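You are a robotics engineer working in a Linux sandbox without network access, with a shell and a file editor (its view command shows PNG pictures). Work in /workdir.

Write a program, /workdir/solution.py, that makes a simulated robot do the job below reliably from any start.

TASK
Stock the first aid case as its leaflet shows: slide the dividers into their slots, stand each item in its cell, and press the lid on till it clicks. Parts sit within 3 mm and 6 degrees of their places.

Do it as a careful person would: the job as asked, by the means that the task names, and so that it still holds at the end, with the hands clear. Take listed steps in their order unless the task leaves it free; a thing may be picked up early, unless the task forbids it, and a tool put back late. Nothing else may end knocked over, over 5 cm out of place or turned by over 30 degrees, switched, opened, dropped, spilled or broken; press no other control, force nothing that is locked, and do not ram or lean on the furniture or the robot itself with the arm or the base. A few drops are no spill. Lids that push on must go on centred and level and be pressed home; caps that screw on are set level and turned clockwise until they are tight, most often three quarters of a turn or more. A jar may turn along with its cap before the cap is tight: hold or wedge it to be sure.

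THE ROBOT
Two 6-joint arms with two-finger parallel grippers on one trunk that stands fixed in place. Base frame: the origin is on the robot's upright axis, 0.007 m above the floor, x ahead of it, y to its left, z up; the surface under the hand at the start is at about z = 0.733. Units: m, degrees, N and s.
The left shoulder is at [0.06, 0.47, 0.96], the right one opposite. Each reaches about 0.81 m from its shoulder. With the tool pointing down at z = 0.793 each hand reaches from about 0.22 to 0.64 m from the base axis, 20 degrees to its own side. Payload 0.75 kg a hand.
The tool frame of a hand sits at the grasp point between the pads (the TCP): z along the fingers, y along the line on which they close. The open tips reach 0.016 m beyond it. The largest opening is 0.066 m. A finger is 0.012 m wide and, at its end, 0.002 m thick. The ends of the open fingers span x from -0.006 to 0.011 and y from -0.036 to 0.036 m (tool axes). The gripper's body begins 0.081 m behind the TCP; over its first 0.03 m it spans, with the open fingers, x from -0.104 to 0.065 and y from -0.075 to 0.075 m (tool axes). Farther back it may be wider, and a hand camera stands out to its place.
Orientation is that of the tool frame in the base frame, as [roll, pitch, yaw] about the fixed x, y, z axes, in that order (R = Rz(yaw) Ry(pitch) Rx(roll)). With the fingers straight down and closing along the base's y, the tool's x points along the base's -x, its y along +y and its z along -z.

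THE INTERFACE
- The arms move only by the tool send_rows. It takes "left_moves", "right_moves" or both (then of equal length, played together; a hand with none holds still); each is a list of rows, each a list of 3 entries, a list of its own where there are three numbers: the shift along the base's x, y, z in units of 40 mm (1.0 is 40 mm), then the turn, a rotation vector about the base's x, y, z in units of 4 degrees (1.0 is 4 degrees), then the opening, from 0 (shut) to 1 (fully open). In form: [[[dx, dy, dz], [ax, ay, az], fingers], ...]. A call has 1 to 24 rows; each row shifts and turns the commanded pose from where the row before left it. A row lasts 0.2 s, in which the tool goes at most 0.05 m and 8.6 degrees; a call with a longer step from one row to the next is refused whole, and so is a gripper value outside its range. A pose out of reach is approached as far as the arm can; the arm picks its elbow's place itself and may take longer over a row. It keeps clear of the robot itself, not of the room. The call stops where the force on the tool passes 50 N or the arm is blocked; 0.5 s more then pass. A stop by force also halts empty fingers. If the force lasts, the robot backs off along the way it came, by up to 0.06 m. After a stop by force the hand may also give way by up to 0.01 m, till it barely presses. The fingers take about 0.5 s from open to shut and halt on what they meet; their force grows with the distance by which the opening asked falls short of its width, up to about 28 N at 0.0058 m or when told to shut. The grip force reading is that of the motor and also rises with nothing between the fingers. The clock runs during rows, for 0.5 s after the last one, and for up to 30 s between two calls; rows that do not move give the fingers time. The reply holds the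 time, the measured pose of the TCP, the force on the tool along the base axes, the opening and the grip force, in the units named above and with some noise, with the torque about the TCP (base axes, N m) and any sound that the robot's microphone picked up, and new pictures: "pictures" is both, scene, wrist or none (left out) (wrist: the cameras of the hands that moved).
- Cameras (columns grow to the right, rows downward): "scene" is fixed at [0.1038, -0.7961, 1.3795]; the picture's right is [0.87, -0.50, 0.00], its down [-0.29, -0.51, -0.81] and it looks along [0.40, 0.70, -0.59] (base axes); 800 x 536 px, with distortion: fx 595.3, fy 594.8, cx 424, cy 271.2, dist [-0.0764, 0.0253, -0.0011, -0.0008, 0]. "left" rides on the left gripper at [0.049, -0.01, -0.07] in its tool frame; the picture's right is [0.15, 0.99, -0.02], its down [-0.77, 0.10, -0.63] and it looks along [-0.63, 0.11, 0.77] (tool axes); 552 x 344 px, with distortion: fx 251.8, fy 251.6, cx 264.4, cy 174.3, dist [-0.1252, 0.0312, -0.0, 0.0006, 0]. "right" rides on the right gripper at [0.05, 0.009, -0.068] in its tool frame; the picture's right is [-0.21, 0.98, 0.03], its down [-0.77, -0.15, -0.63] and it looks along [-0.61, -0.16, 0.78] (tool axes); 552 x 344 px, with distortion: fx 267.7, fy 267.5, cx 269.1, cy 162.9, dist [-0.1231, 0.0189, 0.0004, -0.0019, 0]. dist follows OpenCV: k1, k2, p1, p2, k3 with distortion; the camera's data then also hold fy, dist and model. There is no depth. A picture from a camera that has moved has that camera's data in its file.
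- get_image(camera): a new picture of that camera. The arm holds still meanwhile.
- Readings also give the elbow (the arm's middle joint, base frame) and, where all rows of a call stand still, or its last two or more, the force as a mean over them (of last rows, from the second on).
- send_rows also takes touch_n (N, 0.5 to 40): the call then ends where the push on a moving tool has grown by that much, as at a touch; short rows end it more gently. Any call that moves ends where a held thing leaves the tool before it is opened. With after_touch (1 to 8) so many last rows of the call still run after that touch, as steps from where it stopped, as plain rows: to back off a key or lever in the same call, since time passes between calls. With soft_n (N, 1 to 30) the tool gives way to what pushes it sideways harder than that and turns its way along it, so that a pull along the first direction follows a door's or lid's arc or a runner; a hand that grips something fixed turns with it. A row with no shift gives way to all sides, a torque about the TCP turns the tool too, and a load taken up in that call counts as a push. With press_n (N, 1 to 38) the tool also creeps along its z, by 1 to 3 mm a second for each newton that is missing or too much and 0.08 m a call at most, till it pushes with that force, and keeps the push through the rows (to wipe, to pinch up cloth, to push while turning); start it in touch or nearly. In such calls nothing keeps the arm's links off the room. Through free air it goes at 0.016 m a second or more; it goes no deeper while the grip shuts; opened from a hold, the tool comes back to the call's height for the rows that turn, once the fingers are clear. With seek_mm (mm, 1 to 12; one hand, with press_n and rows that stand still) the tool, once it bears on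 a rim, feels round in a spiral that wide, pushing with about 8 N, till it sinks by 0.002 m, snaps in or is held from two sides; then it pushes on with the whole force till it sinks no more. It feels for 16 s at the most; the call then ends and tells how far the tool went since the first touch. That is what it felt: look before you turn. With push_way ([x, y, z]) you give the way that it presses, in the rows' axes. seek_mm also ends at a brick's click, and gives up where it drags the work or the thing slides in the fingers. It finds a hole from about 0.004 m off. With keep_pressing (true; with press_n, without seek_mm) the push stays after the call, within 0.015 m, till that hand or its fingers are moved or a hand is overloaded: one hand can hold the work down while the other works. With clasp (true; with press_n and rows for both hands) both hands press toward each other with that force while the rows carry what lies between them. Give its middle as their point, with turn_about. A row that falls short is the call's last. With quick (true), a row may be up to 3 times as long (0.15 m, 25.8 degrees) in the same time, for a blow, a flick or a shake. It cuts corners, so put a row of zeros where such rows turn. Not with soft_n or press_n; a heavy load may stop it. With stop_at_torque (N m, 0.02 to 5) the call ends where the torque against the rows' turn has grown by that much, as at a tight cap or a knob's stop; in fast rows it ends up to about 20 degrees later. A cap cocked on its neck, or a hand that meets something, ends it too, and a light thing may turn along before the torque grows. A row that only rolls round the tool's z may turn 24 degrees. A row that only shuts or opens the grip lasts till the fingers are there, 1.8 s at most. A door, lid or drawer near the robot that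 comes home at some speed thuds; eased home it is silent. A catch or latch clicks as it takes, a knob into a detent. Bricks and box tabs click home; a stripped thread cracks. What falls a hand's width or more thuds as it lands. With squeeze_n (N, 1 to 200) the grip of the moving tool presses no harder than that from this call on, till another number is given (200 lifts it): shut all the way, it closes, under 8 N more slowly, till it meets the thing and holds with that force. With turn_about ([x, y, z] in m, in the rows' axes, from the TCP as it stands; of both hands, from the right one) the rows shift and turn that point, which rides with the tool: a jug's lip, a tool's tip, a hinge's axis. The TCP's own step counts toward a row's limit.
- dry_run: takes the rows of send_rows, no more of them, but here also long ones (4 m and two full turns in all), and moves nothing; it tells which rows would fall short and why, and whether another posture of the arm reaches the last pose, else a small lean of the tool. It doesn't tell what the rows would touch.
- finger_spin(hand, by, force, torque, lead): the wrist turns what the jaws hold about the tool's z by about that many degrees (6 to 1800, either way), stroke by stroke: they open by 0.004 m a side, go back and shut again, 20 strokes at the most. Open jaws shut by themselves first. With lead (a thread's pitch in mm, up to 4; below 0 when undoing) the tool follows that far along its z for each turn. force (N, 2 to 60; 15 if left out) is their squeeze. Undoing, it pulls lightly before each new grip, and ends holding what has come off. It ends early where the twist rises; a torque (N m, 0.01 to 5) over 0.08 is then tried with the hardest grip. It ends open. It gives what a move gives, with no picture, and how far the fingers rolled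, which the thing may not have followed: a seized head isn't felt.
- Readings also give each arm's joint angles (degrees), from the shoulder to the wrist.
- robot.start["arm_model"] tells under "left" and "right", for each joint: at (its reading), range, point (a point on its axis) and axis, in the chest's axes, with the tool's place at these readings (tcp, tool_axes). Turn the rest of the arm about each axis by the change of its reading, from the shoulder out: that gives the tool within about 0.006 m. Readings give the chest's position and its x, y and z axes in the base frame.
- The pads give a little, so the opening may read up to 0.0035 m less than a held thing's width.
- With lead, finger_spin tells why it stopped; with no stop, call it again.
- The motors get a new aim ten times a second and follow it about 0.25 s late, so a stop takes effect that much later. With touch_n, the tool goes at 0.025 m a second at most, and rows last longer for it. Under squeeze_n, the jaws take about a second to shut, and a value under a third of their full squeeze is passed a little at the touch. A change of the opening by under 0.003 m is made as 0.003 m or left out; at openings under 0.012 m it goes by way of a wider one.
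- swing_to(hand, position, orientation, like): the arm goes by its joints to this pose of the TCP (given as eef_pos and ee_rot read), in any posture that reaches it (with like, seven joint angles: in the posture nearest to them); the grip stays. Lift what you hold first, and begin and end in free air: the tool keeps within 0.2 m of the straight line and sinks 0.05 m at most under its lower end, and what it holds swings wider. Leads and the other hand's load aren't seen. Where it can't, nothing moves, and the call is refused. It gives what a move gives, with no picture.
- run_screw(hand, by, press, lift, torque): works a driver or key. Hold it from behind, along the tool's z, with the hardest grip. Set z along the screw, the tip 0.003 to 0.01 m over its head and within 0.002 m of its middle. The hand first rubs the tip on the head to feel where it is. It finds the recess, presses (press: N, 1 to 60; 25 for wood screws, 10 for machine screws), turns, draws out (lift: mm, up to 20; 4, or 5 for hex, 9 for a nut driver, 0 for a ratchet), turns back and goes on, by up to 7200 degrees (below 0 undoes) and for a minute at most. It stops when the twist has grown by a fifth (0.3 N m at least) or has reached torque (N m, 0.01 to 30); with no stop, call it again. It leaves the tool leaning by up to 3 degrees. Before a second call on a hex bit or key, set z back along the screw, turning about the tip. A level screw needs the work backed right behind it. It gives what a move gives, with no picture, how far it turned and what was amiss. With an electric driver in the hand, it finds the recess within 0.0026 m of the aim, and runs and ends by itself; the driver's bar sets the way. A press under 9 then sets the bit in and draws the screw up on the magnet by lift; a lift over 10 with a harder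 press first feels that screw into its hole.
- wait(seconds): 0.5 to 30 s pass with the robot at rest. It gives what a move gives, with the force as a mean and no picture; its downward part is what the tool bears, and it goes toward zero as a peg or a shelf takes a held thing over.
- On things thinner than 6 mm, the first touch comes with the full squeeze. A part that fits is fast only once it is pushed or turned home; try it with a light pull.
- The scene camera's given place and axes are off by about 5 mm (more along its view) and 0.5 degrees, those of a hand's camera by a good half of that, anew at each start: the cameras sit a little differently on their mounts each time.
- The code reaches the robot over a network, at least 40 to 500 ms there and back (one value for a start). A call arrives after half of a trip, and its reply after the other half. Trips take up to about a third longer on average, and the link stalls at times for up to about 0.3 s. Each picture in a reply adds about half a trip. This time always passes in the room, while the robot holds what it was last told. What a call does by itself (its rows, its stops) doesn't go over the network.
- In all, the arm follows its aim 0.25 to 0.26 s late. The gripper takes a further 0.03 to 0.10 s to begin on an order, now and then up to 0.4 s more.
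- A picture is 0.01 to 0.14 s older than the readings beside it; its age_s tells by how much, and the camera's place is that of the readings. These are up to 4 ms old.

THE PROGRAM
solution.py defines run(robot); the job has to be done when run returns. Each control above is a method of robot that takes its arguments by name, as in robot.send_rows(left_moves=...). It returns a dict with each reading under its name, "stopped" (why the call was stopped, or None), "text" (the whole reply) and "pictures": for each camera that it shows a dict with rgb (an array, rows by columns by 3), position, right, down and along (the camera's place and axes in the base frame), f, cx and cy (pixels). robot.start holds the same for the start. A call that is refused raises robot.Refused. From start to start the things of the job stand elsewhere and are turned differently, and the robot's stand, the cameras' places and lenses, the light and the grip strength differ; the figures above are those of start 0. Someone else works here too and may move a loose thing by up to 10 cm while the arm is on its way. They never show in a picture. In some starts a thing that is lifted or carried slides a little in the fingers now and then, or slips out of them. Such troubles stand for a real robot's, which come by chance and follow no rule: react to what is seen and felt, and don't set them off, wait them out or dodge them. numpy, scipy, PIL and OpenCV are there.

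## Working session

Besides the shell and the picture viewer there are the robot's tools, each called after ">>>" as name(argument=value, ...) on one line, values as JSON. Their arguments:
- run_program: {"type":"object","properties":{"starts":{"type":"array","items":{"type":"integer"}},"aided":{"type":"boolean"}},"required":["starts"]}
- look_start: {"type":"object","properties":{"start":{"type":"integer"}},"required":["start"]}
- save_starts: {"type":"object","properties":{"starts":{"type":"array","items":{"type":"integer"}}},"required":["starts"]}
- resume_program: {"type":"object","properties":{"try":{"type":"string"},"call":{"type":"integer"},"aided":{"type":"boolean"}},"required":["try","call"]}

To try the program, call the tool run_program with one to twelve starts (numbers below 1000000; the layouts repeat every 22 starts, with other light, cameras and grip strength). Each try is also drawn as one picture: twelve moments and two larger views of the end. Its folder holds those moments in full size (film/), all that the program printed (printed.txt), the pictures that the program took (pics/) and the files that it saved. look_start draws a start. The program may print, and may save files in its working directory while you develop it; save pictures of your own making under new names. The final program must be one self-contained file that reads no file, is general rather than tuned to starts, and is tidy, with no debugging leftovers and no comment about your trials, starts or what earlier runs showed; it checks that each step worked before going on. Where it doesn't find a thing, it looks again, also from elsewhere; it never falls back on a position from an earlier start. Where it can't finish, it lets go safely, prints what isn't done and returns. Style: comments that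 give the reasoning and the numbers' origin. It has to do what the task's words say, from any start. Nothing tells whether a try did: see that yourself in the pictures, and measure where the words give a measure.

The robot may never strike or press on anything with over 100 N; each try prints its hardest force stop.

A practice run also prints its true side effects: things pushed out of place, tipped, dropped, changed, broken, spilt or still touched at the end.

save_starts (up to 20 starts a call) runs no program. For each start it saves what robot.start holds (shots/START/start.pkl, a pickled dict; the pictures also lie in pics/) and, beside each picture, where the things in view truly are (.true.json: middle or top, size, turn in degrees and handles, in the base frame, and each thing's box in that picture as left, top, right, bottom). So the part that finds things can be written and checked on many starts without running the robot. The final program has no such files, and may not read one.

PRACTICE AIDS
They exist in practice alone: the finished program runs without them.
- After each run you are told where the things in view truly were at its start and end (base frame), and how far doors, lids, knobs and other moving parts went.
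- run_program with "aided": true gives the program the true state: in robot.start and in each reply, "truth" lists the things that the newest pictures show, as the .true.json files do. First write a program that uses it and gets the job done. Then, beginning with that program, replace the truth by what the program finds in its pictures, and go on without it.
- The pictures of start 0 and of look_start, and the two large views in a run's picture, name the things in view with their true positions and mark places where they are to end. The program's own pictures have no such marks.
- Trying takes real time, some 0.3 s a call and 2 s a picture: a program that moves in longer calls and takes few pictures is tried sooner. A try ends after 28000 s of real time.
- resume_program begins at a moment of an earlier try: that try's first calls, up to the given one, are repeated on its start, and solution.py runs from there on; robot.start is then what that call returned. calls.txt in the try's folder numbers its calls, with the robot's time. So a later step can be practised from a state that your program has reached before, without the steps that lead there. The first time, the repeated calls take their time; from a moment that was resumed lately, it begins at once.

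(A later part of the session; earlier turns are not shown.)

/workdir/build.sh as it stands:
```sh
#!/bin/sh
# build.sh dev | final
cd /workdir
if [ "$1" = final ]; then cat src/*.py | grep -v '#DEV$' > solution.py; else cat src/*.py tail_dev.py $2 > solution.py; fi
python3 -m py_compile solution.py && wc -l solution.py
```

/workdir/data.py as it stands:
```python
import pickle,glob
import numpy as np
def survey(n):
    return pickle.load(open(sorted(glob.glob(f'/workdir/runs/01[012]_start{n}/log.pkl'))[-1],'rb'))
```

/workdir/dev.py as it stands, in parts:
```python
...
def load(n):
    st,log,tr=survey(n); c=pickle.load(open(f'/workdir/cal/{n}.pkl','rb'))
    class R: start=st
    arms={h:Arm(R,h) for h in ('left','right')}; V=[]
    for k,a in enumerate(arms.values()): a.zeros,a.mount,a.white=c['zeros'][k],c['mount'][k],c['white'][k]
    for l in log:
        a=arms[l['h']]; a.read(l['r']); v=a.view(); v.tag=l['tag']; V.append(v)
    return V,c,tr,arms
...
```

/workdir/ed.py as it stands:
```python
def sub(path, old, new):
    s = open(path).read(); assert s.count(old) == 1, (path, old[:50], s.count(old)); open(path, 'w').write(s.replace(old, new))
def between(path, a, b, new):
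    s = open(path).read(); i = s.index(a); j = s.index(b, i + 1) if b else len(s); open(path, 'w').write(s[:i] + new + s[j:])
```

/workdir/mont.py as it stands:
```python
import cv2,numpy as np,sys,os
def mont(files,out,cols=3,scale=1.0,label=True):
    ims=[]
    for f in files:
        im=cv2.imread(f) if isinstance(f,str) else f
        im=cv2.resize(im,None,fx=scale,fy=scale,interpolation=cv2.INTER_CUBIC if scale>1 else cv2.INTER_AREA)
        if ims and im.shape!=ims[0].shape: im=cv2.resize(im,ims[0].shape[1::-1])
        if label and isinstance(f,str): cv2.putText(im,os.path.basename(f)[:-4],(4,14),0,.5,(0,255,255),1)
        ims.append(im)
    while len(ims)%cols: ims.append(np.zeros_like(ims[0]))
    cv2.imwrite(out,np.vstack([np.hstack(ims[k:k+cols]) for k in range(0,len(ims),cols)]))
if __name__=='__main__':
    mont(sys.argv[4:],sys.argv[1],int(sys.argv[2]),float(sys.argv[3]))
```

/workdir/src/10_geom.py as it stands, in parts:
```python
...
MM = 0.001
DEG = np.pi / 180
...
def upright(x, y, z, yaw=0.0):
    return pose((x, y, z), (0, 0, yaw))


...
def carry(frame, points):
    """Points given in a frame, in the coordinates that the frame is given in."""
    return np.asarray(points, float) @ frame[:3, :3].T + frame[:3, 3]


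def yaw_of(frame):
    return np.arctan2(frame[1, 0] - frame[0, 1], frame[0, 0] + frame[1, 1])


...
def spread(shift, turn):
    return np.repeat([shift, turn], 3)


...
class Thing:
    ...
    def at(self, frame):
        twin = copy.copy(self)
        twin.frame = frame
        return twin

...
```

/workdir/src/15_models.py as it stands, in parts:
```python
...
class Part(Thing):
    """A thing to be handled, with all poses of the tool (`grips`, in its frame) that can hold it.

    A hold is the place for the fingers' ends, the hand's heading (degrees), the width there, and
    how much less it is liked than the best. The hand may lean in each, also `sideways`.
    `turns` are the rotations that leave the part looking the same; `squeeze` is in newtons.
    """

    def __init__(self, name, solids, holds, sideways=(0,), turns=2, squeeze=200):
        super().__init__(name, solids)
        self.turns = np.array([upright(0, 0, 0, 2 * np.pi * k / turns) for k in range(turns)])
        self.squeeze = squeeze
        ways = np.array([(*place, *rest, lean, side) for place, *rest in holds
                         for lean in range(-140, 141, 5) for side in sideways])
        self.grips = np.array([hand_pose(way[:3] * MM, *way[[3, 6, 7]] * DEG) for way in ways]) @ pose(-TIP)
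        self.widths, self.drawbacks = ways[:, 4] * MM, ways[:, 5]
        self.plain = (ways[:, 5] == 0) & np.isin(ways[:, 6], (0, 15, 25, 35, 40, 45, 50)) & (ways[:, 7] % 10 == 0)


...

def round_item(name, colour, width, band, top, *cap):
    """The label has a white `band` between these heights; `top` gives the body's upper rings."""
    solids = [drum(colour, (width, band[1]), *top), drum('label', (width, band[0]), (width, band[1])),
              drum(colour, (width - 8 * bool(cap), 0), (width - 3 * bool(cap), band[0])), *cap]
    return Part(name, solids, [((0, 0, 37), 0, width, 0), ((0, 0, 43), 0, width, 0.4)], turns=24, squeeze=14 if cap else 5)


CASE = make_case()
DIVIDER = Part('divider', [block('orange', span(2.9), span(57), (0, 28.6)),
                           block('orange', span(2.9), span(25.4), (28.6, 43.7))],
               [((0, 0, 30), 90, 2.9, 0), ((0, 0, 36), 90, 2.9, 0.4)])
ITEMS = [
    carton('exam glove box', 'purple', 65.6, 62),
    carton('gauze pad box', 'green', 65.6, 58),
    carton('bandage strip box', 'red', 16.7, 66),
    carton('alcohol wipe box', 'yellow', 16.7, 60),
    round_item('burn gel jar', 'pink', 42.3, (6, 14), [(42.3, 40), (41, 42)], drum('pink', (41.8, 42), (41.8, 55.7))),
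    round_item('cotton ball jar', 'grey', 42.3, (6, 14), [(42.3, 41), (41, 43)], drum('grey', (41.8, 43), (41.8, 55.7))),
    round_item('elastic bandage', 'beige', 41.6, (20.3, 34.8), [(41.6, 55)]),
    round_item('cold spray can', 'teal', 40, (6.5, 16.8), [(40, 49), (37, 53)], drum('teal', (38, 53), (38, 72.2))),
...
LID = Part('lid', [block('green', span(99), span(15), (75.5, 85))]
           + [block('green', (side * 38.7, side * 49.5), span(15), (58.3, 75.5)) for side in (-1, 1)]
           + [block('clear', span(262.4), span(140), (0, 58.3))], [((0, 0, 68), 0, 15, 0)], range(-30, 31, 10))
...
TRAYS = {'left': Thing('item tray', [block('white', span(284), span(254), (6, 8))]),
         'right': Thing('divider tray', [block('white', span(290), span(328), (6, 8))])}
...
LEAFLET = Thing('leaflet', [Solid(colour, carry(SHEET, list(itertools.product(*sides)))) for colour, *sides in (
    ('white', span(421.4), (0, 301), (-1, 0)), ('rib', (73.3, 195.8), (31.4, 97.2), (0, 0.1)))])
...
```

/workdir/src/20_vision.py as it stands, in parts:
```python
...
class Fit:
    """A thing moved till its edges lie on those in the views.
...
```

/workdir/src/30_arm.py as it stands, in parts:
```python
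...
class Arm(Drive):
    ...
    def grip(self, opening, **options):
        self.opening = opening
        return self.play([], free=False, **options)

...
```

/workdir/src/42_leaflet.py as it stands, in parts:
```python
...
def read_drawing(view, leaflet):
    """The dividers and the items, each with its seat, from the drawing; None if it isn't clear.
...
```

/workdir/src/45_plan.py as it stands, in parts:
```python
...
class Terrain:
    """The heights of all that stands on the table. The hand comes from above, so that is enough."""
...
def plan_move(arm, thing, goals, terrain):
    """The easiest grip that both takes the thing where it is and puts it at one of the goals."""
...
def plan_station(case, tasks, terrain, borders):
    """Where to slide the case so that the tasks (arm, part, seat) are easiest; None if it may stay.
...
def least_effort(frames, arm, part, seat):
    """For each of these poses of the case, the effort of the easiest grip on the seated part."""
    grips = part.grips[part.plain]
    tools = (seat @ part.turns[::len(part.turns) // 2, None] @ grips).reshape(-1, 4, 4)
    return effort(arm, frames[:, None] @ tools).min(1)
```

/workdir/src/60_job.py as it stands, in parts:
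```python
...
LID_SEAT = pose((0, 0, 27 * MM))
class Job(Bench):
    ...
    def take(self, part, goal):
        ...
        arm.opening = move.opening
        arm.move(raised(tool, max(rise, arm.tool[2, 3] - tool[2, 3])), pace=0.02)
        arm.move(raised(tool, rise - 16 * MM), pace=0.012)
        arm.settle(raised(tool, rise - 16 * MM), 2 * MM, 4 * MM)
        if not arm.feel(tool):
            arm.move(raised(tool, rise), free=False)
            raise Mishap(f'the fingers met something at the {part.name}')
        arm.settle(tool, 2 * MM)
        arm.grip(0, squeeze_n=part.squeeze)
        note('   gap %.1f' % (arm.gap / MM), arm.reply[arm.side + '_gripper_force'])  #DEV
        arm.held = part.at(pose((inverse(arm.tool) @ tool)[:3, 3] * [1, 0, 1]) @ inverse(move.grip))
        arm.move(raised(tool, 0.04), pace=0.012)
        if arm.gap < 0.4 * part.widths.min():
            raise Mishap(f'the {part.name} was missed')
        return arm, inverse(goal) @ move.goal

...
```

View /workdir/v/a.png

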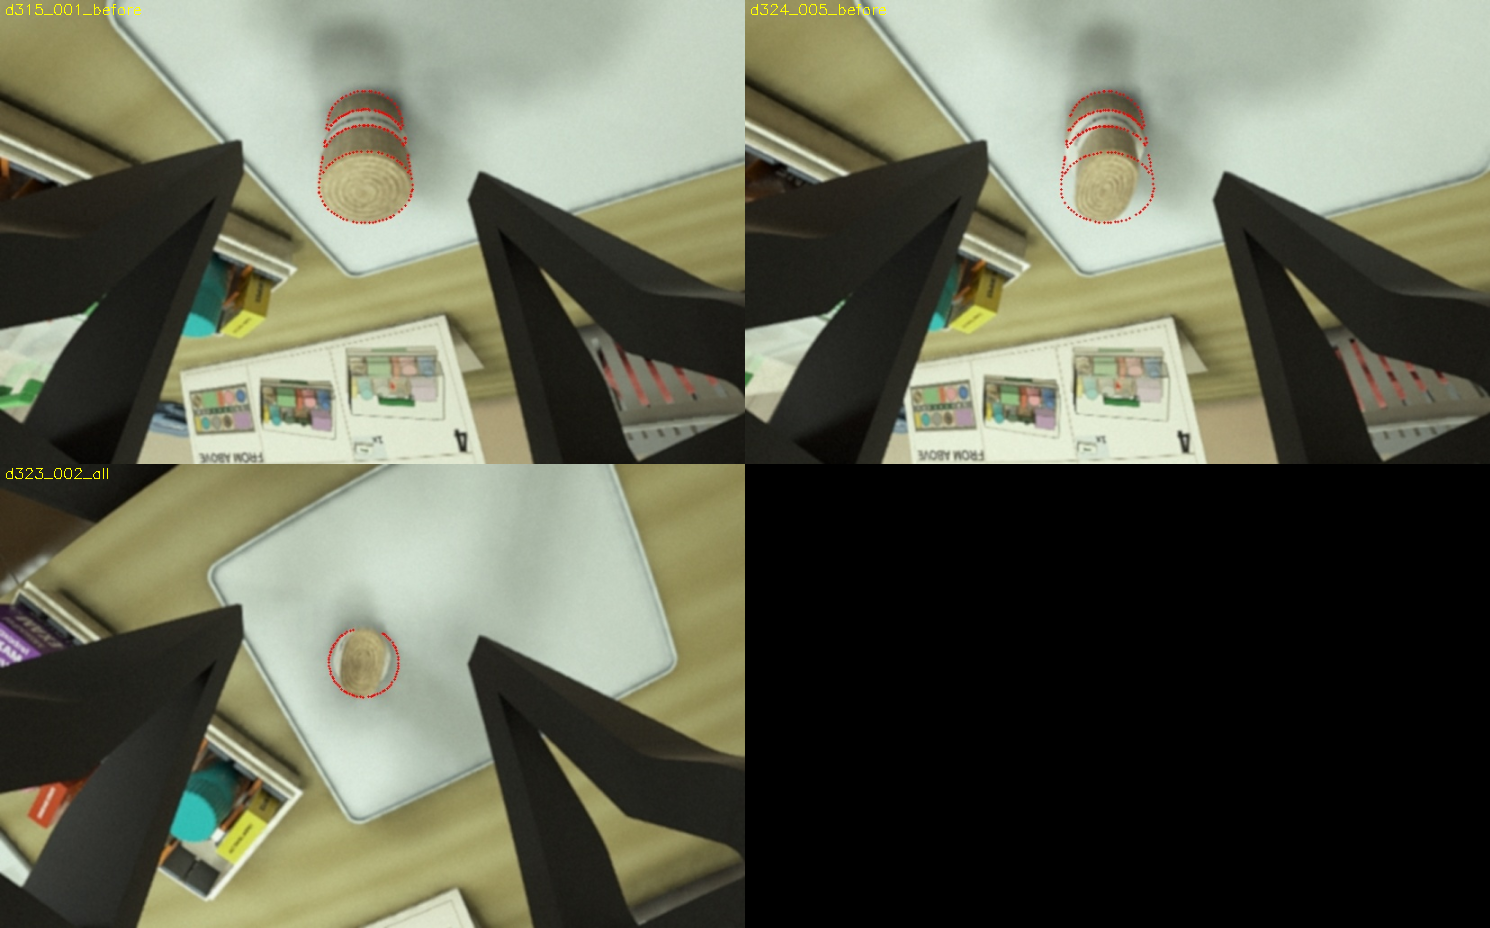

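```bash
cd /workdir && ls runs | tail -8 && ls runs/019_start0 | head -40 && cat runs/019_start0/log.txt | cut -c1-200 | head -60; cat runs/019_start0/printed.txt | tail -5
python3 - <<'E'
import pickle
for f in ('019_start0','019_start5','019_start7'):
    st,R=pickle.load(open(f'/workdir/runs/{f}/replies.pkl','rb'))
    print(f,[(i+1,round(r['t']-st['t'],1),r['left_finger_gap'],r['left_gripper_force'],k.get('squeeze_n')) for i,(n,k,r) in enumerate(R)][:22])
E
```

```text
016_start13
017_start0
017_start13
018_start0
018_start13
018_start5
018_start7
019_start0
calls.txt
d315_001_before.jpg
d323_002_all.jpg
d323_003_all.jpg
d323_004_all.jpg
d324_005_before.jpg
d327_006_all.jpg
d327_007_all.jpg
d327_008_all.jpg
d331_009_all.jpg
d331_010_all.jpg
d331_011_all.jpg
d335_012_all.jpg
d335_013_all.jpg
d335_014_all.jpg
film
film.png
fits.pkl
log.txt
pics
printed.txt
replies.pkl
solution.py
state314.pkl
314 restored 018_start0 314
314 CHECKPOINT 2 cpu 1
314 take elastic bandage left (403.3 241.8 734.3 y-33.5 t0.0) cost 1.1 tip [ 0.  0. 37.] axis [ 17.4   0.  -98.5]
315    fit before (405.0 241.6 732.3 y-33.7 t0.8) s0.78 c0.94 n206
315    shift [ 1.7 -0.2 -2.  -0.3 -0.7 -0.2]
318       feel [-1.5 -0.7 -0.3  0.   0.3 -0. ]
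319    gap 19.0 3.2
320 MISHAP the elastic bandage was missed
323    fit elastic bandage (403.8 242.6 736.3 y0.5 t0.0) s0.46 c0.68 n459
323 take elastic bandage left (403.8 242.6 736.3 y-29.5 t0.0) cost 1.1 tip [ 0.  0. 37.] axis [ 17.4   0.  -98.5]
324    fit before (405.1 241.2 732.3 y-28.6 t0.3) s0.44 c0.71 n203
324    shift [ 1.3 -1.5 -4.1 -0.3 -0.1  0.9]
324 MISHAP the elastic bandage is not where it was
327    fit elastic bandage (403.8 242.3 736.1 y-2.2 t0.0) s0.43 c0.68 n434
327    fit elastic bandage (346.0 86.1 736.5 y1.6 t0.0) s0.36 c0.62 n275
327    fit elastic bandage (231.7 82.5 737.1 y0.4 t0.0) s0.18 c0.91 n135
327    fit elastic bandage (234.8 142.1 737.5 y3.6 t0.0) s0.10 c0.67 n188
331    fit elastic bandage (258.5 -171.2 735.6 y-3.4 t0.0) s0.26 c0.98 n121
331    fit elastic bandage (623.4 -120.2 741.1 y-1.1 t0.0) s0.25 c0.60 n206
331    fit elastic bandage (342.5 -107.6 735.6 y-1.4 t0.0) s0.14 c0.87 n135
331    fit elastic bandage (535.1 -454.7 738.1 y-2.0 t0.0) s0.06 c0.97 n126
331    fit elastic bandage (497.1 -455.7 733.2 y3.2 t0.0) s0.04 c0.97 n118
335    fit elastic bandage (268.2 329.8 734.2 y2.4 t0.0) s0.25 c0.89 n299
335    fit elastic bandage (268.9 315.8 734.4 y1.6 t0.0) s0.23 c0.88 n333
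335    fit elastic bandage (429.2 148.0 740.1 y2.4 t0.0) s0.32 c0.56 n232
335    fit elastic bandage (611.8 274.3 737.8 y2.4 t0.0) s0.12 c0.96 n362
335    fit elastic bandage (344.6 171.9 736.6 y-1.8 t0.0) s0.16 c0.79 n294
Not done: the elastic bandage is not to be found.
calls 336 cpu 6
019_start0 [(1, 3.8, 0.066, 0.1, None), (2, 5.5, 0.054, 0.0, None), (3, 7.1, 0.054, 0.1, None), (4, 8.9, 0.054, 0.1, None), (5, 12.4, 0.019, 3.2, 5), (6, 14.2, 0.016, 6.2, None), (7, 17.2, 0.066, 0.0, None), (8, 19.9, 0.066, 0.1, None), (9, 23.4, 0.066, 0.2, None), (10, 26.9, 0.066, 0.0, None), (11, 29.8, 0.066, 0.1, None), (12, 32.5, 0.066, 0.1, None), (13, 35.6, 0.066, 0.0, None), (14, 39.7, 0.066, 0.1, None), (15, 43.1, 0.066, 0.1, None), (16, 45.8, 0.066, 0.1, None), (17, 48.9, 0.066, 0.1, None), (18, 52.9, 0.066, 0.0, None), (19, 56.3, 0.066, 0.1, None), (20, 58.9, 0.066, 0.1, None), (21, 62.2, 0.066, 0.2, None), (22, 66.1, 0.066, 0.1, None)]Traceback (most recent call last):
  File "<stdin>", line 3, in <module>
FileNotFoundError: [Errno 2] No such file or directory: '/workdir/runs/019_start5/replies.pkl'
```

```bash
cd /workdir
python3 - <<'E'
from ed import *
m='src/15_models.py'
sub(m,"`turns` are the rotations that leave the part looking the same; `squeeze` is in newtons.","`turns` are the rotations that leave the part looking the same. The fingers close on it with\n    `squeeze` newtons at most, and no farther than to `shut`.")
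sub(m,"turns=2, squeeze=200):","turns=2, squeeze=200, shut=0):")
sub(m,"self.squeeze = squeeze","self.squeeze, self.shut = squeeze, shut * MM")
sub(m,"def round_item(name, colour, width, band, top, *cap):","def round_item(name, colour, width, band, top, *cap, shut=0):")
sub(m,"turns=24, squeeze=14 if cap else 5)","turns=24, squeeze=14, shut=shut)")
sub(m,"(20.3, 34.8), [(41.6, 55)]),","(20.3, 34.8), [(41.6, 55)], shut=34),     # it is soft")
j='src/60_job.py'
sub(j,"arm.grip(0, squeeze_n=part.squeeze)","arm.grip(part.shut, squeeze_n=part.squeeze)")
E
./build.sh dev; cat resume.txt
```

```text
1650 solution.py
018_start0 314
018_start5 326
018_start7 328
```

>>> resume_program(try="018_start0", call=314, aided=true)

```text
start 0: the program ran to its end; ended at 858 s after 44 calls; force stops 0; side effects: none; picture: runs/020_start0/film.png
truly, at the start (base frame, m): first aid case middle [0.492, 0.014, 0.751], turned -85.0 degrees; case divider middle [0.328, -0.207, 0.759], turned -82.0 degrees; case divider middle [0.338, -0.269, 0.759], turned 93.0 degrees; case divider middle [0.34, -0.345, 0.759], turned 95.0 degrees; case divider middle [0.345, -0.409, 0.759], turned -87.0 degrees; case divider middle [0.397, -0.212, 0.759], turned 95.0 degrees; case divider middle [0.409, -0.285, 0.759], turned 99.0 degrees; case divider middle [0.382, -0.327, 0.759], turned 91.0 degrees; case divider middle [0.413, -0.404, 0.759], turned 95.0 degrees; eye wash bottle middle [0.325, 0.208, 0.77], turned -135.0 degrees; burn gel jar middle [0.336, 0.39, 0.764], turned 94.0 degrees; bandage strip box middle [0.482, 0.225, 0.769], turned -83.0 degrees; gauze pad box middle [0.456, 0.418, 0.765], turned -165.0 degrees; elastic bandage middle [0.407, 0.246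, 0.764]; exam glove box middle [0.476, 0.319, 0.767], turned 62.0 degrees; iodine bottle middle [0.388, 0.347, 0.771], turned -101.0 degrees
truly, at the end (base frame, m): first aid case middle [0.398, 0.042, 0.751], turned 27.0 degrees; case divider middle [0.391, 0.0, 0.761], turned 27.0 degrees; case divider middle [0.382, 0.074, 0.761], turned -153.0 degrees; case divider middle [0.481, 0.045, 0.761], turned -153.0 degrees; case divider middle [0.347, -0.024, 0.761], turned 27.0 degrees; case divider middle [0.338, 0.051, 0.761], turned -153.0 degrees; case divider middle [0.472, 0.119, 0.761], turned -153.0 degrees; case divider middle [0.414, 0.012, 0.761], turned -153.0 degrees; case divider middle [0.427, 0.096, 0.761], turned -153.0 degrees; eye wash bottle middle [0.325, -0.035, 0.773], turned -92.0 degrees; burn gel jar middle [0.37, -0.012, 0.767], turned 110.0 degrees; bandage strip box middle [0.403, 0.005, 0.772], turned 27.0 degrees; gauze pad box middle [0.447, 0.029, 0.768], turned 28.0 degrees; elastic bandage middle [0.502, 0.056, 0.766]; exam glove box middle [0.304, 0.034, 0.77], turned 27.0 degrees; iodine bottle middle [0.362, 0.062, 0.774], turned -104.0 degrees
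Not done: the case is lost.
calls 358 cpu 5
```

```bash
cd /workdir && cut -c1-220 runs/020_start0/log.txt; ls runs/020_start0/*.jpg runs/020_start0/pics | tr '\n' ' ' | sed 's#runs/020_start0/##g' | cut -c1-1500
```

```text
314 restored 018_start0 314
314 CHECKPOINT 2 cpu 1
314 take elastic bandage left (403.3 241.8 734.3 y-33.5 t0.0) cost 1.1 tip [ 0.  0. 37.] axis [ 17.4   0.  -98.5]
315    fit before (405.0 241.6 732.3 y-33.5 t0.8) s0.79 c0.94 n207
315    shift [ 1.7 -0.2 -2.1 -0.2 -0.7 -0. ]
318       feel [-0.5 -0.5  0.3 -0.1  0.1  0. ]
319    gap 33.0 0.1
321    fit held (457.3 85.6 830.1 y11.5 t1.1) s0.66 c0.97 n166
321    in hand [-0.9  0.7 -0.7  0.9  0.7  0.2] [65, 65, 63, 39, 39, 42, 66, 63, 65, 52]
321    fit case (390.8 34.8 732.6 y26.2 t0.4) s0.75 c0.99 n98
321    surprise 1.0 (390.9 34.8 732.4 y26.2 t0.2) s0.76
322    fit held (495.1 49.1 816.0 y11.2 t0.6) s0.65 c0.97 n166
322    in hand [ 0.2 -0.  -0.9 -0.3  0.2  0. ] [62, 63, 65, 55, 45, 54, 58, 36, 65, 54]
322    fit near (391.5 34.8 732.8 y26.1 t0.1) s0.52 c0.95 n76
322    truth elastic bandage [ 99.  -32.5 114. ] tilt None yaw -27 mine [ 99.4 -32.8 110.9] tilt 0.5 yaw -14.9
324       feel [-0.1  0.9 -2.8  0.2 -0.   0.1]
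325       feel [-1.  -0.1 -1.4 -0.1  0.1  0. ]
326       feel [-2.   0.6 -2.4  0.3  0.5 -0.2]
327       feel [-2.3  1.3 -3.3  0.5  0.6 -0.2]
328       settle [-0.4  0.3 -0.6  0.2  0.  -0.1]
331    fit case (391.7 34.5 731.9 y26.4 t0.3) s0.70 c0.97 n191
331    surprise 0.9 (391.7 34.4 731.9 y26.4 t0.2) s0.67
331    fit after (494.1 46.0 737.9 y26.0 t1.6) s0.54 c0.93 n106
331    SEAT elastic bandage [-3.1 -0.  -0.3  1.1  1.5 -0.4] s0.54
331    truth elastic bandage [ 99.9 -35.2  33. ] tilt None yaw -27 mine [ 97.6 -35.7  33.2] tilt 1.8 yaw -0.4
331 CHECKPOINT 1 cpu 3
331 take lid right (516.4 -309.5 735.7 y91.7 t0.0) cost 0.6 tip [ 0.  0. 68.] axis [ 17.4   0.  -98.5]
333    fit before (517.1 -309.8 736.7 y91.5 t0.3) s0.79 c1.00 n185
333    shift [ 0.7 -0.2  1.  -0.1  0.3 -0.2]
336       feel [ 0.6  0.1  0.4  0.  -0.1  0.1]
337    gap 15.5 28.0
339    fit held (505.1 -80.8 832.9 y26.5 t0.7) s0.69 c1.00 n118
339    in hand [-0.7  1.2  0.7  0.7  0.1 -0.2] [69, 58, 55, 69, 59, 68, 68, 59, 55, 63]
339    fit case (393.8 35.7 731.9 y27.5 t0.9) s0.28 c0.84 n2
339 CASE NOT SEEN
341    fit case (391.9 33.7 732.1 y26.2 t0.8) s0.79 c0.93 n315
341    surprise 1.1 (391.7 34.0 732.4 y26.2 t0.1) s0.80
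344    fit held (391.0 34.1 820.7 y26.1 t0.2) s0.72 c1.00 n120
344    in hand [-0.5  0.2  0.2  0.1 -0.2  0. ] [71, 63, 61, 71, 58, 67, 72, 68, 62, 72]
344    fit near (391.7 34.3 732.4 y26.2 t0.0) s0.00 c0.00 n0
344    truth iodine bottle [-23.   34.2  41. ] tilt 0 yaw 49 mine [ -0.7  -0.  130.9] tilt 0.2 yaw -0.1
346       feel [-0.7 -0.8 -4.6 -0.1  0.2  0.1]
346    lid [-1.4 -0.4 29.4 -0.   0.3  0.1] [4.4, 7.4, -5.7]
347       feel [-0.9 -1.8 -3.8 -0.4  0.2 -0.2]
347    lid [ 0.5  1.1 17.4 -3.3  1.9 -0.2] [-8.5, -15.4, -0.7]
348       feel [-2.5 -1.3 -0.8 -0.4  0.4  0.1]
348    lid [-1.   2.3  5.4 -3.2  2.1  0.1] [1.9, 6.3, 9.7]
349       feel [-0.  -0.5 -3.2 -0.   0.  -0.3]
349    lid [-1.7 -1.8  1.8 -3.   1.6 -0.3] [3.4, 6.7, 2.6]
350       feel [-0.7  1.5  4.6  0.2 -0.4  0.3]
350    lid [-0.3  0.7  2.6  0.1 -0.4  0.3] [11.2, 20.9, -0.2]
351       feel [-0.4  1.   5.3  0.3 -0.3  0.2]
351    lid [ 0.7  1.3  1.3  0.2 -0.4  0.2] [-0.4, -1.6, 6.2]
352 TEXT heard: snap
352    press [ 6.7  4.  -0.6  0.7 -1.8  0.1] [-8.9, -12.5, 37.7]
353    press [ 7.6  4.4 -0.8  0.8 -2.  -0. ] [-7.4, -7.6, 42.0]
354    rest [ 7.8  4.6 -0.8  0.9 -2.1  0. ] [-7.6, -9.5, 41.4]
357    fit case (391.7 34.3 732.4 y26.2 t0.0) s0.00 c0.00 n0
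d315_001_before.jpg d321_002_held.jpg d321_003_case.jpg d322_004_held.jpg d322_005_near.jpg d331_006_case.jpg d331_007_after.jpg d333_008_before.jpg d339_009_held.jpg d339_010_case.jpg d341_011_case.jpg d344_012_held.jpg d344_013_near.jpg d357_014_case.jpg  pics: 362_left.json 362_left.png 363_left.json 363_left.png 369_left.json 369_left.png 370_left.json 370_left.png 379_left.json 379_left.png 382_right.json 382_right.png 388_right.json 388_right.png 390_left.json 390_left.png 393_right.json 393_right.png 402_right.json 402_right.png 402_scene.json 402_scene.png 403_right.json 403_right.png 403_scene.json 403_scene.png 407_right.json 407_right.png 
```

```bash
cd /workdir && R=runs/020_start0; python3 mont.py v/a.png 2 0.85 $R/d339_009_held.jpg $R/d344_012_held.jpg $R/d357_014_case.jpg $R/pics/403_scene.png $R/d331_007_after.jpg $R/d341_011_case.jpg 2>&1 | tail -2
```

```text
(no output)
```

View /workdir/v/a.png

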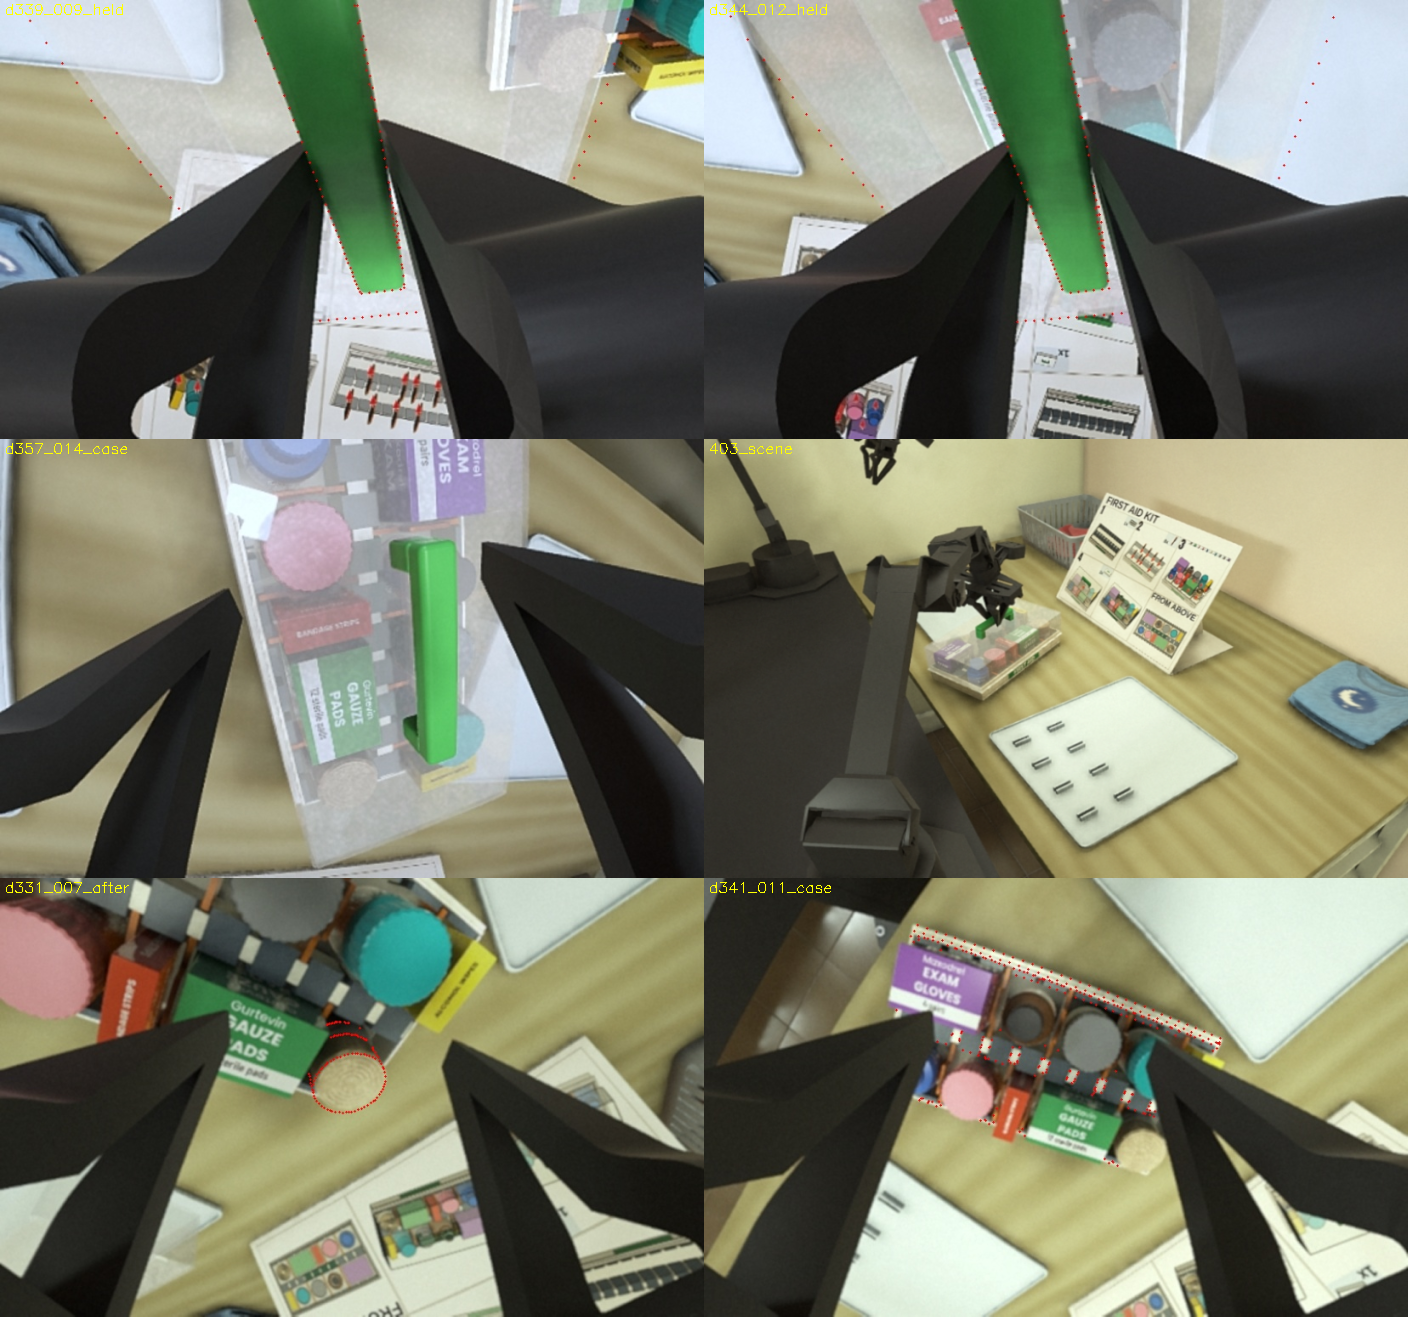

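```bash
cd /workdir
python3 - <<'E'
import pickle
st,R=pickle.load(open(f'/workdir/runs/020_start0/replies.pkl','rb'))
import numpy as np
for i,(n,k,r) in list(enumerate(R,315))[35:]:
    rows=k.get('right_moves',[]); s=np.sum([x[0] for x in rows],0)*40 if rows else 0
    print(i,r['t'],np.round(s,1),r['right_eef_pos'],r['right_ee_rot'],r['right_force'],r['right_finger_gap'])
print(R[37][2]['text'][:200], '...', [l for l in R[37][2]['text'].split('\n') if not l.startswith(('left','right','truth','chest'))], [k for k in R[37][2] if not k.startswith(('left','right'))])
E
```

```text
350 838.6 [ 1.  -1.7 10.4] [0.3929, 0.0459, 0.8467] [179.4, 12.5, -152.7] [11.2, 20.9, -0.2] 0.0155
351 840.0 [ -0.6  -0.5 -19. ] [0.3936, 0.0468, 0.8454] [179.3, 12.5, -152.8] [-0.4, -1.6, 6.2] 0.0155
352 843.0 [0. 0. 0.] [0.3962, 0.0502, 0.8438] [178.7, 13.9, -153.1] [-8.9, -12.5, 37.7] 0.0155
353 846.0 [0. 0. 0.] [0.3966, 0.0507, 0.8436] [178.6, 14.1, -153.2] [-7.4, -7.6, 42.0] 0.0155
354 847.3 [0. 0. 0.] [0.3966, 0.0508, 0.8436] [178.5, 14.2, -153.2] [-7.6, -9.5, 41.4] 0.0155
355 848.9 [0. 0. 0.] [0.3958, 0.0505, 0.8444] [178.6, 14.1, -153.1] [0.0, -0.8, -0.3] 0.0265
356 850.7 [ 3.7  2.8 57.8] [0.3964, 0.0461, 0.8414] [179.6, 12.6, -153.5] [0.8, -0.1, -5.6] 0.0265
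357 853.5 [-17.1 -57.5  36.9] [0.3827, -0.0093, 0.8817] [156.6, -11.1, -144.6] [18.0, 18.0, -2.0] 0.066
358 858.0 [ -76.4 -471.3  146.5] [0.3069, -0.4759, 1.0444] [-179.8, -19.7, -179.3] [0.9, -0.3, -4.9] 0.066
t: 843.0
left_eef_pos: [0.3007, 0.4872, 1.0535]
left_ee_rot: [177.0, -21.8, -179.1]
left_force: [1.3, -0.9, -5.3]
left_mean force: [1.01, -0.43, -5.14]
left_torque: [-0.02, -0.17, 0.01]
left_finger_ga ... ['t: 843.0', 'heard: snap'] ['stopped', 'text', 't', 'chest position', 'chest axes', 'heard', 'truth', 'pictures']
```

```bash
cd /workdir && cat dev.py | head -70; cat t_plan.py
```

```text
import glob,time,pickle,sys
for _f in sorted(glob.glob('/workdir/src/*.py')): exec(compile(open(_f).read(),_f,'exec'))
from data import survey
from mont import mont
np.set_printoptions(precision=2,suppress=True,linewidth=200)
def draw(view,things,others=(),scale=1,col=(0,0,255)):
    im=cv2.resize(view.raw[...,::-1].copy(),None,fx=scale,fy=scale,interpolation=cv2.INTER_CUBIC)
    for t in things:
        o=Outline(view,t,[x for x in list(things)+list(others) if x is not t])
        if o.count:
            for u in o.pixels: cv2.circle(im,tuple(np.round((u+.5)*scale-.5).astype(int).tolist()),int(scale>2),col,-1)
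    return im
def camframe(p): return pose(p['position'],Rotation.from_matrix(np.array([p['right'],p['down'],p['along']]).T).as_matrix())
def load(n):
    st,log,tr=survey(n); c=pickle.load(open(f'/workdir/cal/{n}.pkl','rb'))
    class R: start=st
    arms={h:Arm(R,h) for h in ('left','right')}; V=[]
    for k,a in enumerate(arms.values()): a.zeros,a.mount,a.white=c['zeros'][k],c['mount'][k],c['white'][k]
    for l in log:
        a=arms[l['h']]; a.read(l['r']); v=a.view(); v.tag=l['tag']; V.append(v)
    return V,c,tr,arms
def shape_terms(o,thing,variants,h):
    """pixels per unit of each parameter"""
    P=carry(inverse(thing.frame),o.points); A,B=thing.edge_ends[:,0],thing.edge_ends[:,1]
    t=np.clip(((P[:,None]-A)*(B-A)).sum(2)/((B-A)**2).sum(1),0,1); k=np.linalg.norm(A+t[...,None]*(B-A)-P[:,None],axis=2).argmin(1); t=t[np.arange(len(P)),k]
    idx=[];off=0
    for so in thing.solids:
        idx.append(off+np.abs(so.edge_ends[:,:,None]-so.corners).sum(3).argmin(2)); off+=len(so.corners)
    idx=np.concatenate(idx)[k]; out=[]
    for w in variants:
        d=(w.corners-thing.corners)/h; out.append((((d[idx[:,0]]*(1-t[:,None])+d[idx[:,1]]*t[:,None])@thing.frame[:3,:3].T)*o.terms[:,:3]).sum(1))
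    return np.array(out).T
def fit_shape(maker,p,inst,rounds=(4,3,2,2),fixed=(),prior=3.):
    """inst: list of [frame,views,others,freedom]; last fitted frames are returned"""
    keys=[k for k in p if k not in fixed]; p=dict(p); cur=[i[0] for i in inst]; am=[np.zeros(i[3].shape[1]) for i in inst]
    for R in rounds:
        th=maker(**p); var=[maker(**{**p,k:p[k]+.05}) for k in keys]; N=np.eye(len(keys))/prior**2; b=np.zeros(len(keys)); sup=[]; back=[]
        for j,(F,views,others,fr) in enumerate(inst):
            t=th.at(nudged(F,fr@am[j])); os=[o for v in views if (o:=Outline(v,t,others)).count]
            if not os: back.append(None); continue
            off,fo=map(np.concatenate,zip(*(o.search(R) for o in os))); A=np.concatenate([o.terms for o in os])@fr; S=np.concatenate([shape_terms(o,t,var,.05) for o in os])
            off=off+A@am[j]; x=am[j]
            for it in range(4):
                w=fo*4*min(1,40*len(os)/len(fo))/(1+((off-A@x)/(R*.3))**2); Ni=np.linalg.inv(A.T@(A*w[:,None])+np.eye(A.shape[1])); x=Ni@A.T@(w*off)
            C=S.T@(A*w[:,None]); N+=S.T@(S*w[:,None])-C@Ni@C.T; b+=S.T@(w*off)-C@x; sup.append((fo*np.exp(-((off-A@x)/1.2)**2)).mean()); back.append((x,Ni@C.T))
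        d=np.linalg.solve(N,b)
        for j,k in enumerate(back):
            if k: am[j]=k[0]-k[1]@d; cur[j]=nudged(inst[j][0],inst[j][3]@am[j])
        for k,x in zip(keys,d): p[k]=round(float(p[k]+x),2)
    print(len(sup),'support %.2f'%np.mean(sup),p,np.sqrt(np.diag(np.linalg.inv(N))))
    return p,cur
BYNAME = {t.name: t for t in [CASE, DIVIDER, LID, LEAFLET, *ITEMS, *TRAYS.values()]}
def fits(folder, *tags):
    """the fits that a try has shown, with their views rebuilt"""
    import types
    for f in pickle.load(open(f'/workdir/runs/{folder}/fits.pkl', 'rb')):
        if tags and f['tag'] not in tags: continue
        vs = []
        for d in f['views']:
            v = View.__new__(View); v.raw = cv2.imdecode(d['png'], 1); v.arm = types.SimpleNamespace(side=d['side'], white=d['white'], mount=d['mount'])
            v.gap, v.focal, v.centre, v.distortion = d['gap'], d['focal'], d['centre'], d['distortion']; v.refresh(d['tool']); vs.append(v)
        yield types.SimpleNamespace(**{**f, 'views': vs, 'thing': BYNAME[f['name']].at(f['frame']), 'others': [BYNAME[n].at(F) for n, F in f['others']], 'folder': folder})
from dev import *
import dev; dev.note=lambda *a:0
L=pickle.load(open('cal/leaflets.pkl','rb')); P={p.name:p for p in ITEMS+[LID]}; P['case divider']=DIVIDER
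for n in map(int,sys.argv[1:]):
    V,c,tr,arms=load(n); z=c['case'][2,3]; T=pickle.load(open(f'cal/trays{n}.pkl','rb')); trays=[TRAYS[h].at(upright(*T[h][:2,3],z,yaw_of(T[h]))) for h in T]
    loose=[P[t[0]].at(t[1]) for t in pickle.load(open(f'cal/things{n}.pkl','rb')) if t[3]>.5]
    print(n,end=': ')
    for v in V:
        if v.tag=='leaflet':
            r=read_drawing(v,Fit(LEAFLET.at(L[n]),[v],(),np.diag(spread(3*MM,.5*DEG)),(3,2)).thing)
            if r: seats=r; print(''.join(p.colour[:2] for p,s in r[8:]),end=' ')
    try: seats
    except NameError: continue
    t0=time.time(); case=CASE.at(c['case']); fix=trays+[LEAFLET.at(L[n])]; ter=Terrain(z-.1,fix+loose); t1=time.time()
    tasks=[(arms['right' if p is DIVIDER else 'left'],p,s) for p,s in seats]+[(arms['right'],LID,pose((0,0,.027)))]
    S=plan_station(case,tasks,ter,trays); t2=time.time()
    if S is None: print('NONE'); continue
    print('\n  ',S[:2,3],'%.0f'%(yaw_of(S)/DEG),np.array([least_effort(S[None],*t)[0] for t in tasks]).round(1),'%.1f %.1f'%(t1-t0,t2-t1))
    ter=Terrain(z,fix+loose); print('   case',[('%.1f'%m.cost,(m.grip[:2,3]*1000).round()) for m in (plan_move(a,case,[S],ter) for a in arms.values())],end=' ')
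    t0=time.time(); out=[]
    for a,p,s in tasks:
        ms=[plan_move(a,t,[S@s],Terrain(z,fix+[x for x in loose if x is not t]+[CASE.at(S)])).cost for t in loose if t.name==p.name and (p is not DIVIDER or s is tasks[0][2])]
        if ms: out.append(np.array(ms).round(1))
    print(*out,'%.1fs'%(time.time()-t0))
```

```bash
cd /workdir && export OMP_NUM_THREADS=1 OPENBLAS_NUM_THREADS=1 && cat > t_plan.py <<'E'
from dev import *
import dev; dev.note=lambda *a:0
L=pickle.load(open('cal/leaflets.pkl','rb')); P={p.name:p for p in ITEMS+[LID]}; P['case divider']=DIVIDER
for n in map(int,sys.argv[1:]):
    V,c,tr,arms=load(n); z=c['case'][2,3]; T=pickle.load(open(f'cal/trays{n}.pkl','rb')); trays=[TRAYS[h].at(upright(*T[h][:2,3],z,yaw_of(T[h]))) for h in T]
    loose=[P[t[0]].at(t[1]) for t in pickle.load(open(f'cal/things{n}.pkl','rb')) if t[3]>.5]
    for v in V:
        if v.tag=='leaflet':
            r=read_drawing(v,Fit(LEAFLET.at(L[n]),[v],(),np.diag(spread(3*MM,.5*DEG)),(3,2)).thing)
            if r: seats=r
    case=CASE.at(c['case']); fix=trays+[LEAFLET.at(L[n])]; t0=time.time()
    borders=ConvexHull(np.concatenate([carry(t.frame,t.corners) for t in (*trays,case)])[:,:2]).equations
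    print(n,end=':')
    for tasks in ([(arms['right'],p,s) for p,s in seats[:8]],[(arms['left'],p,s) for p,s in seats[8:]]+[(arms['right'],LID,LID_SEAT)]):
        S=plan_station(case,tasks,Terrain(0,fix+loose),borders); S=case.frame if S is None else S
        m=min(plan_move(a,case,[S],Terrain(z,fix+loose)).cost for a in arms.values())
        print(' ',S[:2,3],'%.0f'%(yaw_of(S)/DEG),'max %.1f move %.1f'%(max(least_effort(S[None],*t)[0] for t in tasks),m),end='')
        case=CASE.at(S); loose=[t for t in loose if t.name!='divider']
    print('  %.1fs'%(time.time()-t0))
E
python3 t_plan.py $(seq 4 22) 1 2 3 2>&1 | tail -25
```

```text
4:Traceback (most recent call last):
  File "/workdir/t_plan.py", line 14, in <module>
    for tasks in ([(arms['right'],p,s) for p,s in seats[:8]],[(arms['left'],p,s) for p,s in seats[8:]]+[(arms['right'],LID,LID_SEAT)]):
                                                  ^^^^^
NameError: name 'seats' is not defined
```

```bash
cd /workdir && export OMP_NUM_THREADS=1 OPENBLAS_NUM_THREADS=1 && python3 t_plan.py $(seq 5 22) 1 2 3 4 2>&1 | tail -25
```

```text
5:Traceback (most recent call last):
  File "/workdir/t_plan.py", line 14, in <module>
    for tasks in ([(arms['right'],p,s) for p,s in seats[:8]],[(arms['left'],p,s) for p,s in seats[8:]]+[(arms['right'],LID,LID_SEAT)]):
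                                                  ^^^^^
NameError: name 'seats' is not defined
```

```bash
cd /workdir && export OMP_NUM_THREADS=1 OPENBLAS_NUM_THREADS=1 && cat > /tmp/t.py <<'E'
from dev import *
import dev; dev.note=lambda *a:print(a[0][15:],end=' ')
L=pickle.load(open('cal/leaflets.pkl','rb'))
for n in range(1,23):
    V,c,tr,arms=load(n); print(n,end=': ')
    for v in V:
        if v.tag=='leaflet':
            f=Fit(LEAFLET.at(L[n]),[v],(),np.diag(spread(3*MM,.5*DEG)),(3,2)); r=read_drawing(v,f.thing); print('s%.2f'%f.support, ''.join(p.colour[:2] for p,s in r[8:]) if r else None,end=' | ')
    print()
E
PYTHONPATH=. python3 /tmp/t.py 2>&1 | tail -25; grep -h misfit runs/01*/log.txt | tr '\n' ' '
```

```text
Traceback (most recent call last):
  File "/tmp/t.py", line 1, in <module>
    from dev import *
  File "/workdir/dev.py", line 2, in <module>
    for _f in sorted(glob.glob('/workdir/src/*.py')): exec(compile(open(_f).read(),_f,'exec'))
                                                      ~~~~^^^^^^^^^^^^^^^^^^^^^^^^^^^^^^^^^^^^
  File "/workdir/src/10_geom.py", line 6, in <module>
    import cv2
ModuleNotFoundError: No module named 'cv2'
 21 leaflet misfit 0.023  21 leaflet misfit 0.030  17 leaflet misfit 0.024  19 leaflet misfit 0.213  20 leaflet misfit 0.295  22 leaflet misfit nan  23 leaflet misfit nan  17 leaflet misfit 0.086  18 leaflet misfit 0.078  17 leaflet misfit 0.083  17 leaflet misfit 0.075  17 leaflet misfit 0.089  18 leaflet misfit 0.079  17 leaflet misfit 0.102  17 leaflet misfit 0.026 
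```

```bash
cd /workdir && export OMP_NUM_THREADS=1 OPENBLAS_NUM_THREADS=1 && cp /tmp/t.py t_l.py && python3 t_l.py 2>&1 | tail -25; grep misfit runs/01*/log.txt | cut -c6-60 | tr '\n' ' '
```

```text
1: Traceback (most recent call last):
  File "/workdir/t_l.py", line 8, in <module>
    f=Fit(LEAFLET.at(L[n]),[v],(),np.diag(spread(3*MM,.5*DEG)),(3,2)); r=read_drawing(v,f.thing); print('s%.2f'%f.support, ''.join(p.colour[:2] for p,s in r[8:]) if r else None,end=' | ')
                     ~^^^
KeyError: 1
014_start0/log.txt: 21 leaflet misfit 0.023 014_start5/log.txt: 21 leaflet misfit 0.030 015_start0/log.txt: 17 leaflet misfit 0.024 015_start13/log.txt: 19 leaflet misfit 0.213 015_start13/log.txt: 20 leaflet misfit 0.295 015_start13/log.txt: 22 leaflet misfit nan 015_start13/log.txt: 23 leaflet misfit nan 016_start0/log.txt: 17 leaflet misfit 0.086 016_start13/log.txt: 18 leaflet misfit 0.078 017_start0/log.txt: 17 leaflet misfit 0.083 017_start13/log.txt: 17 leaflet misfit 0.075 018_start0/log.txt: 17 leaflet misfit 0.089 018_start13/log.txt: 18 leaflet misfit 0.079 018_start5/log.txt: 17 leaflet misfit 0.102 018_start7/log.txt: 17 leaflet misfit 0.026 
```

```bash
cd /workdir && export OMP_NUM_THREADS=1 OPENBLAS_NUM_THREADS=1 && sed -i 's/for n in range(1,23):/for n in sorted(L):/' t_l.py && python3 t_l.py 2>&1 | tail -25; ls t_*.py; ls -la cal/leaflets.pkl
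```

```text
4: nan s0.95 None | nan s0.94 None | 
5: nan s0.95 None | nan s0.91 None | 
6: nan s0.95 None | nan s0.93 None | 
7: nan s0.67 None | nan s0.66 None | 
8: nan s0.94 None | nan s0.89 None | 
9: 0.035 s0.96 pubrgrteyeblpiregrbe | nan s0.93 None | 
10: 0.016 s0.95 pubrgrteyeblpiregrbe | nan s0.96 None | 
11: 0.041 s0.95 pubrgrteyeblpiregrbe | 0.048 s0.90 pubrgrteyeblpiregrbe | 
12: nan s0.95 None | nan s0.92 None | 
13: 0.046 s0.89 pubrgrteyeblpiregrbe | 0.040 s0.91 pubrgrteyeblpiregrbe | 
14: 0.022 s0.96 pubrgrteyeblpiregrbe | nan s0.93 None | 
15: nan s0.96 None | nan s0.94 None | 
16: nan s0.94 None | nan s0.96 None | 
17: nan s0.90 None | nan s0.94 None | 
18: nan s0.94 None | nan s0.92 None | 
19: nan s0.96 None | nan s0.94 None | 
20: nan s0.96 None | nan s0.94 None | 
21: 0.039 s0.96 pubrgrteyeblpiregrbe | nan s0.90 None | 
22: nan s0.81 None | nan s0.62 None | 
t_case.py
t_div.py
t_fing.py
t_items.py
t_l.py
t_leaf.py
t_leaf2.py
t_map.py
t_plan.py
t_round.py
t_round2.py
t_shape.py
t_shape2.py
t_station.py
t_tray.py
-rw-r--r-- 1 agent agent 3200 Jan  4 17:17 cal/leaflets.pkl
```

```bash
cd /workdir && export OMP_NUM_THREADS=1 OPENBLAS_NUM_THREADS=1 && (python3 t_plan.py $(seq 9 19) 2>&1 | tail -25 > /tmp/o1 & python3 t_plan.py 21 20 22 $(seq 1 8) 2>&1 | tail -25 > /tmp/o2; wait; cat /tmp/o1 /tmp/o2)
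```

```text
9:  [ 0.53 -0.13] -38 max 0.6 move 1.5  [ 0.42 -0.01] -14 max 2.2 move 1.1  1.4s
10:  [ 0.39 -0.02] -35 max 0.3 move 1.1  [0.38 0.06] -5 max 0.5 move 0.7  2.7s
11:  [0.44 0.03] -39 max 0.7 move 1.3  [0.44 0.03] -39 max 1.1 move 0.7  1.7s
12:  [0.44 0.12] -34 max 2.5 move 0.7  [0.45 0.13] 56 max 1.3 move 0.6  1.6s
13:  [0.49 0.23] -68 max inf move 0.5  [0.37 0.18] -92 max 1.6 move 0.5  0.7s
14:  [0.45 0.06] -36 max 1.3 move 2.2  [0.45 0.06] -36 max 1.4 move 0.6  2.4s
15:  [0.39 0.08] -36 max 1.0 move 0.6  [0.39 0.08] -36 max 1.2 move 0.5  2.2s
16:  [0.36 0.06] -68 max 1.4 move 0.6  [0.36 0.06] -68 max 0.5 move 0.5  0.7s
17:  [ 0.47 -0.  ] -42 max 0.7 move 2.1  [0.44 0.05] -12 max 1.2 move 1.0  1.6s
18:  [0.37 0.03] -69 max 0.8 move 0.6  [0.37 0.03] -69 max 0.6 move 0.5  1.5s
19:  [ 0.44 -0.01] -31 max 0.6 move 1.8  [0.43 0.06] -13 max 1.0 move 0.9  1.6s
21:  [0.47 0.19] -89 max inf move 0.6  [0.34 0.15] -83 max 1.0 move 0.5  0.8s
20:  [0.42 0.03] -38 max 0.6 move 1.5  [0.42 0.03] -38 max 0.9 move 0.6  1.7s
22:  [ 0.38 -0.  ] -32 max 0.3 move 1.3  [ 0.38 -0.  ] -32 max 1.1 move 0.7  2.1s
Traceback (most recent call last):
  File "/workdir/t_plan.py", line 5, in <module>
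    V,c,tr,arms=load(n); z=c['case'][2,3]; T=pickle.load(open(f'cal/trays{n}.pkl','rb')); trays=[TRAYS[h].at(upright(*T[h][:2,3],z,yaw_of(T[h]))) for h in T]
                                                         ~~~~^^^^^^^^^^^^^^^^^^^^^^^^^^
FileNotFoundError: [Errno 2] No such file or directory: 'cal/trays1.pkl'
```

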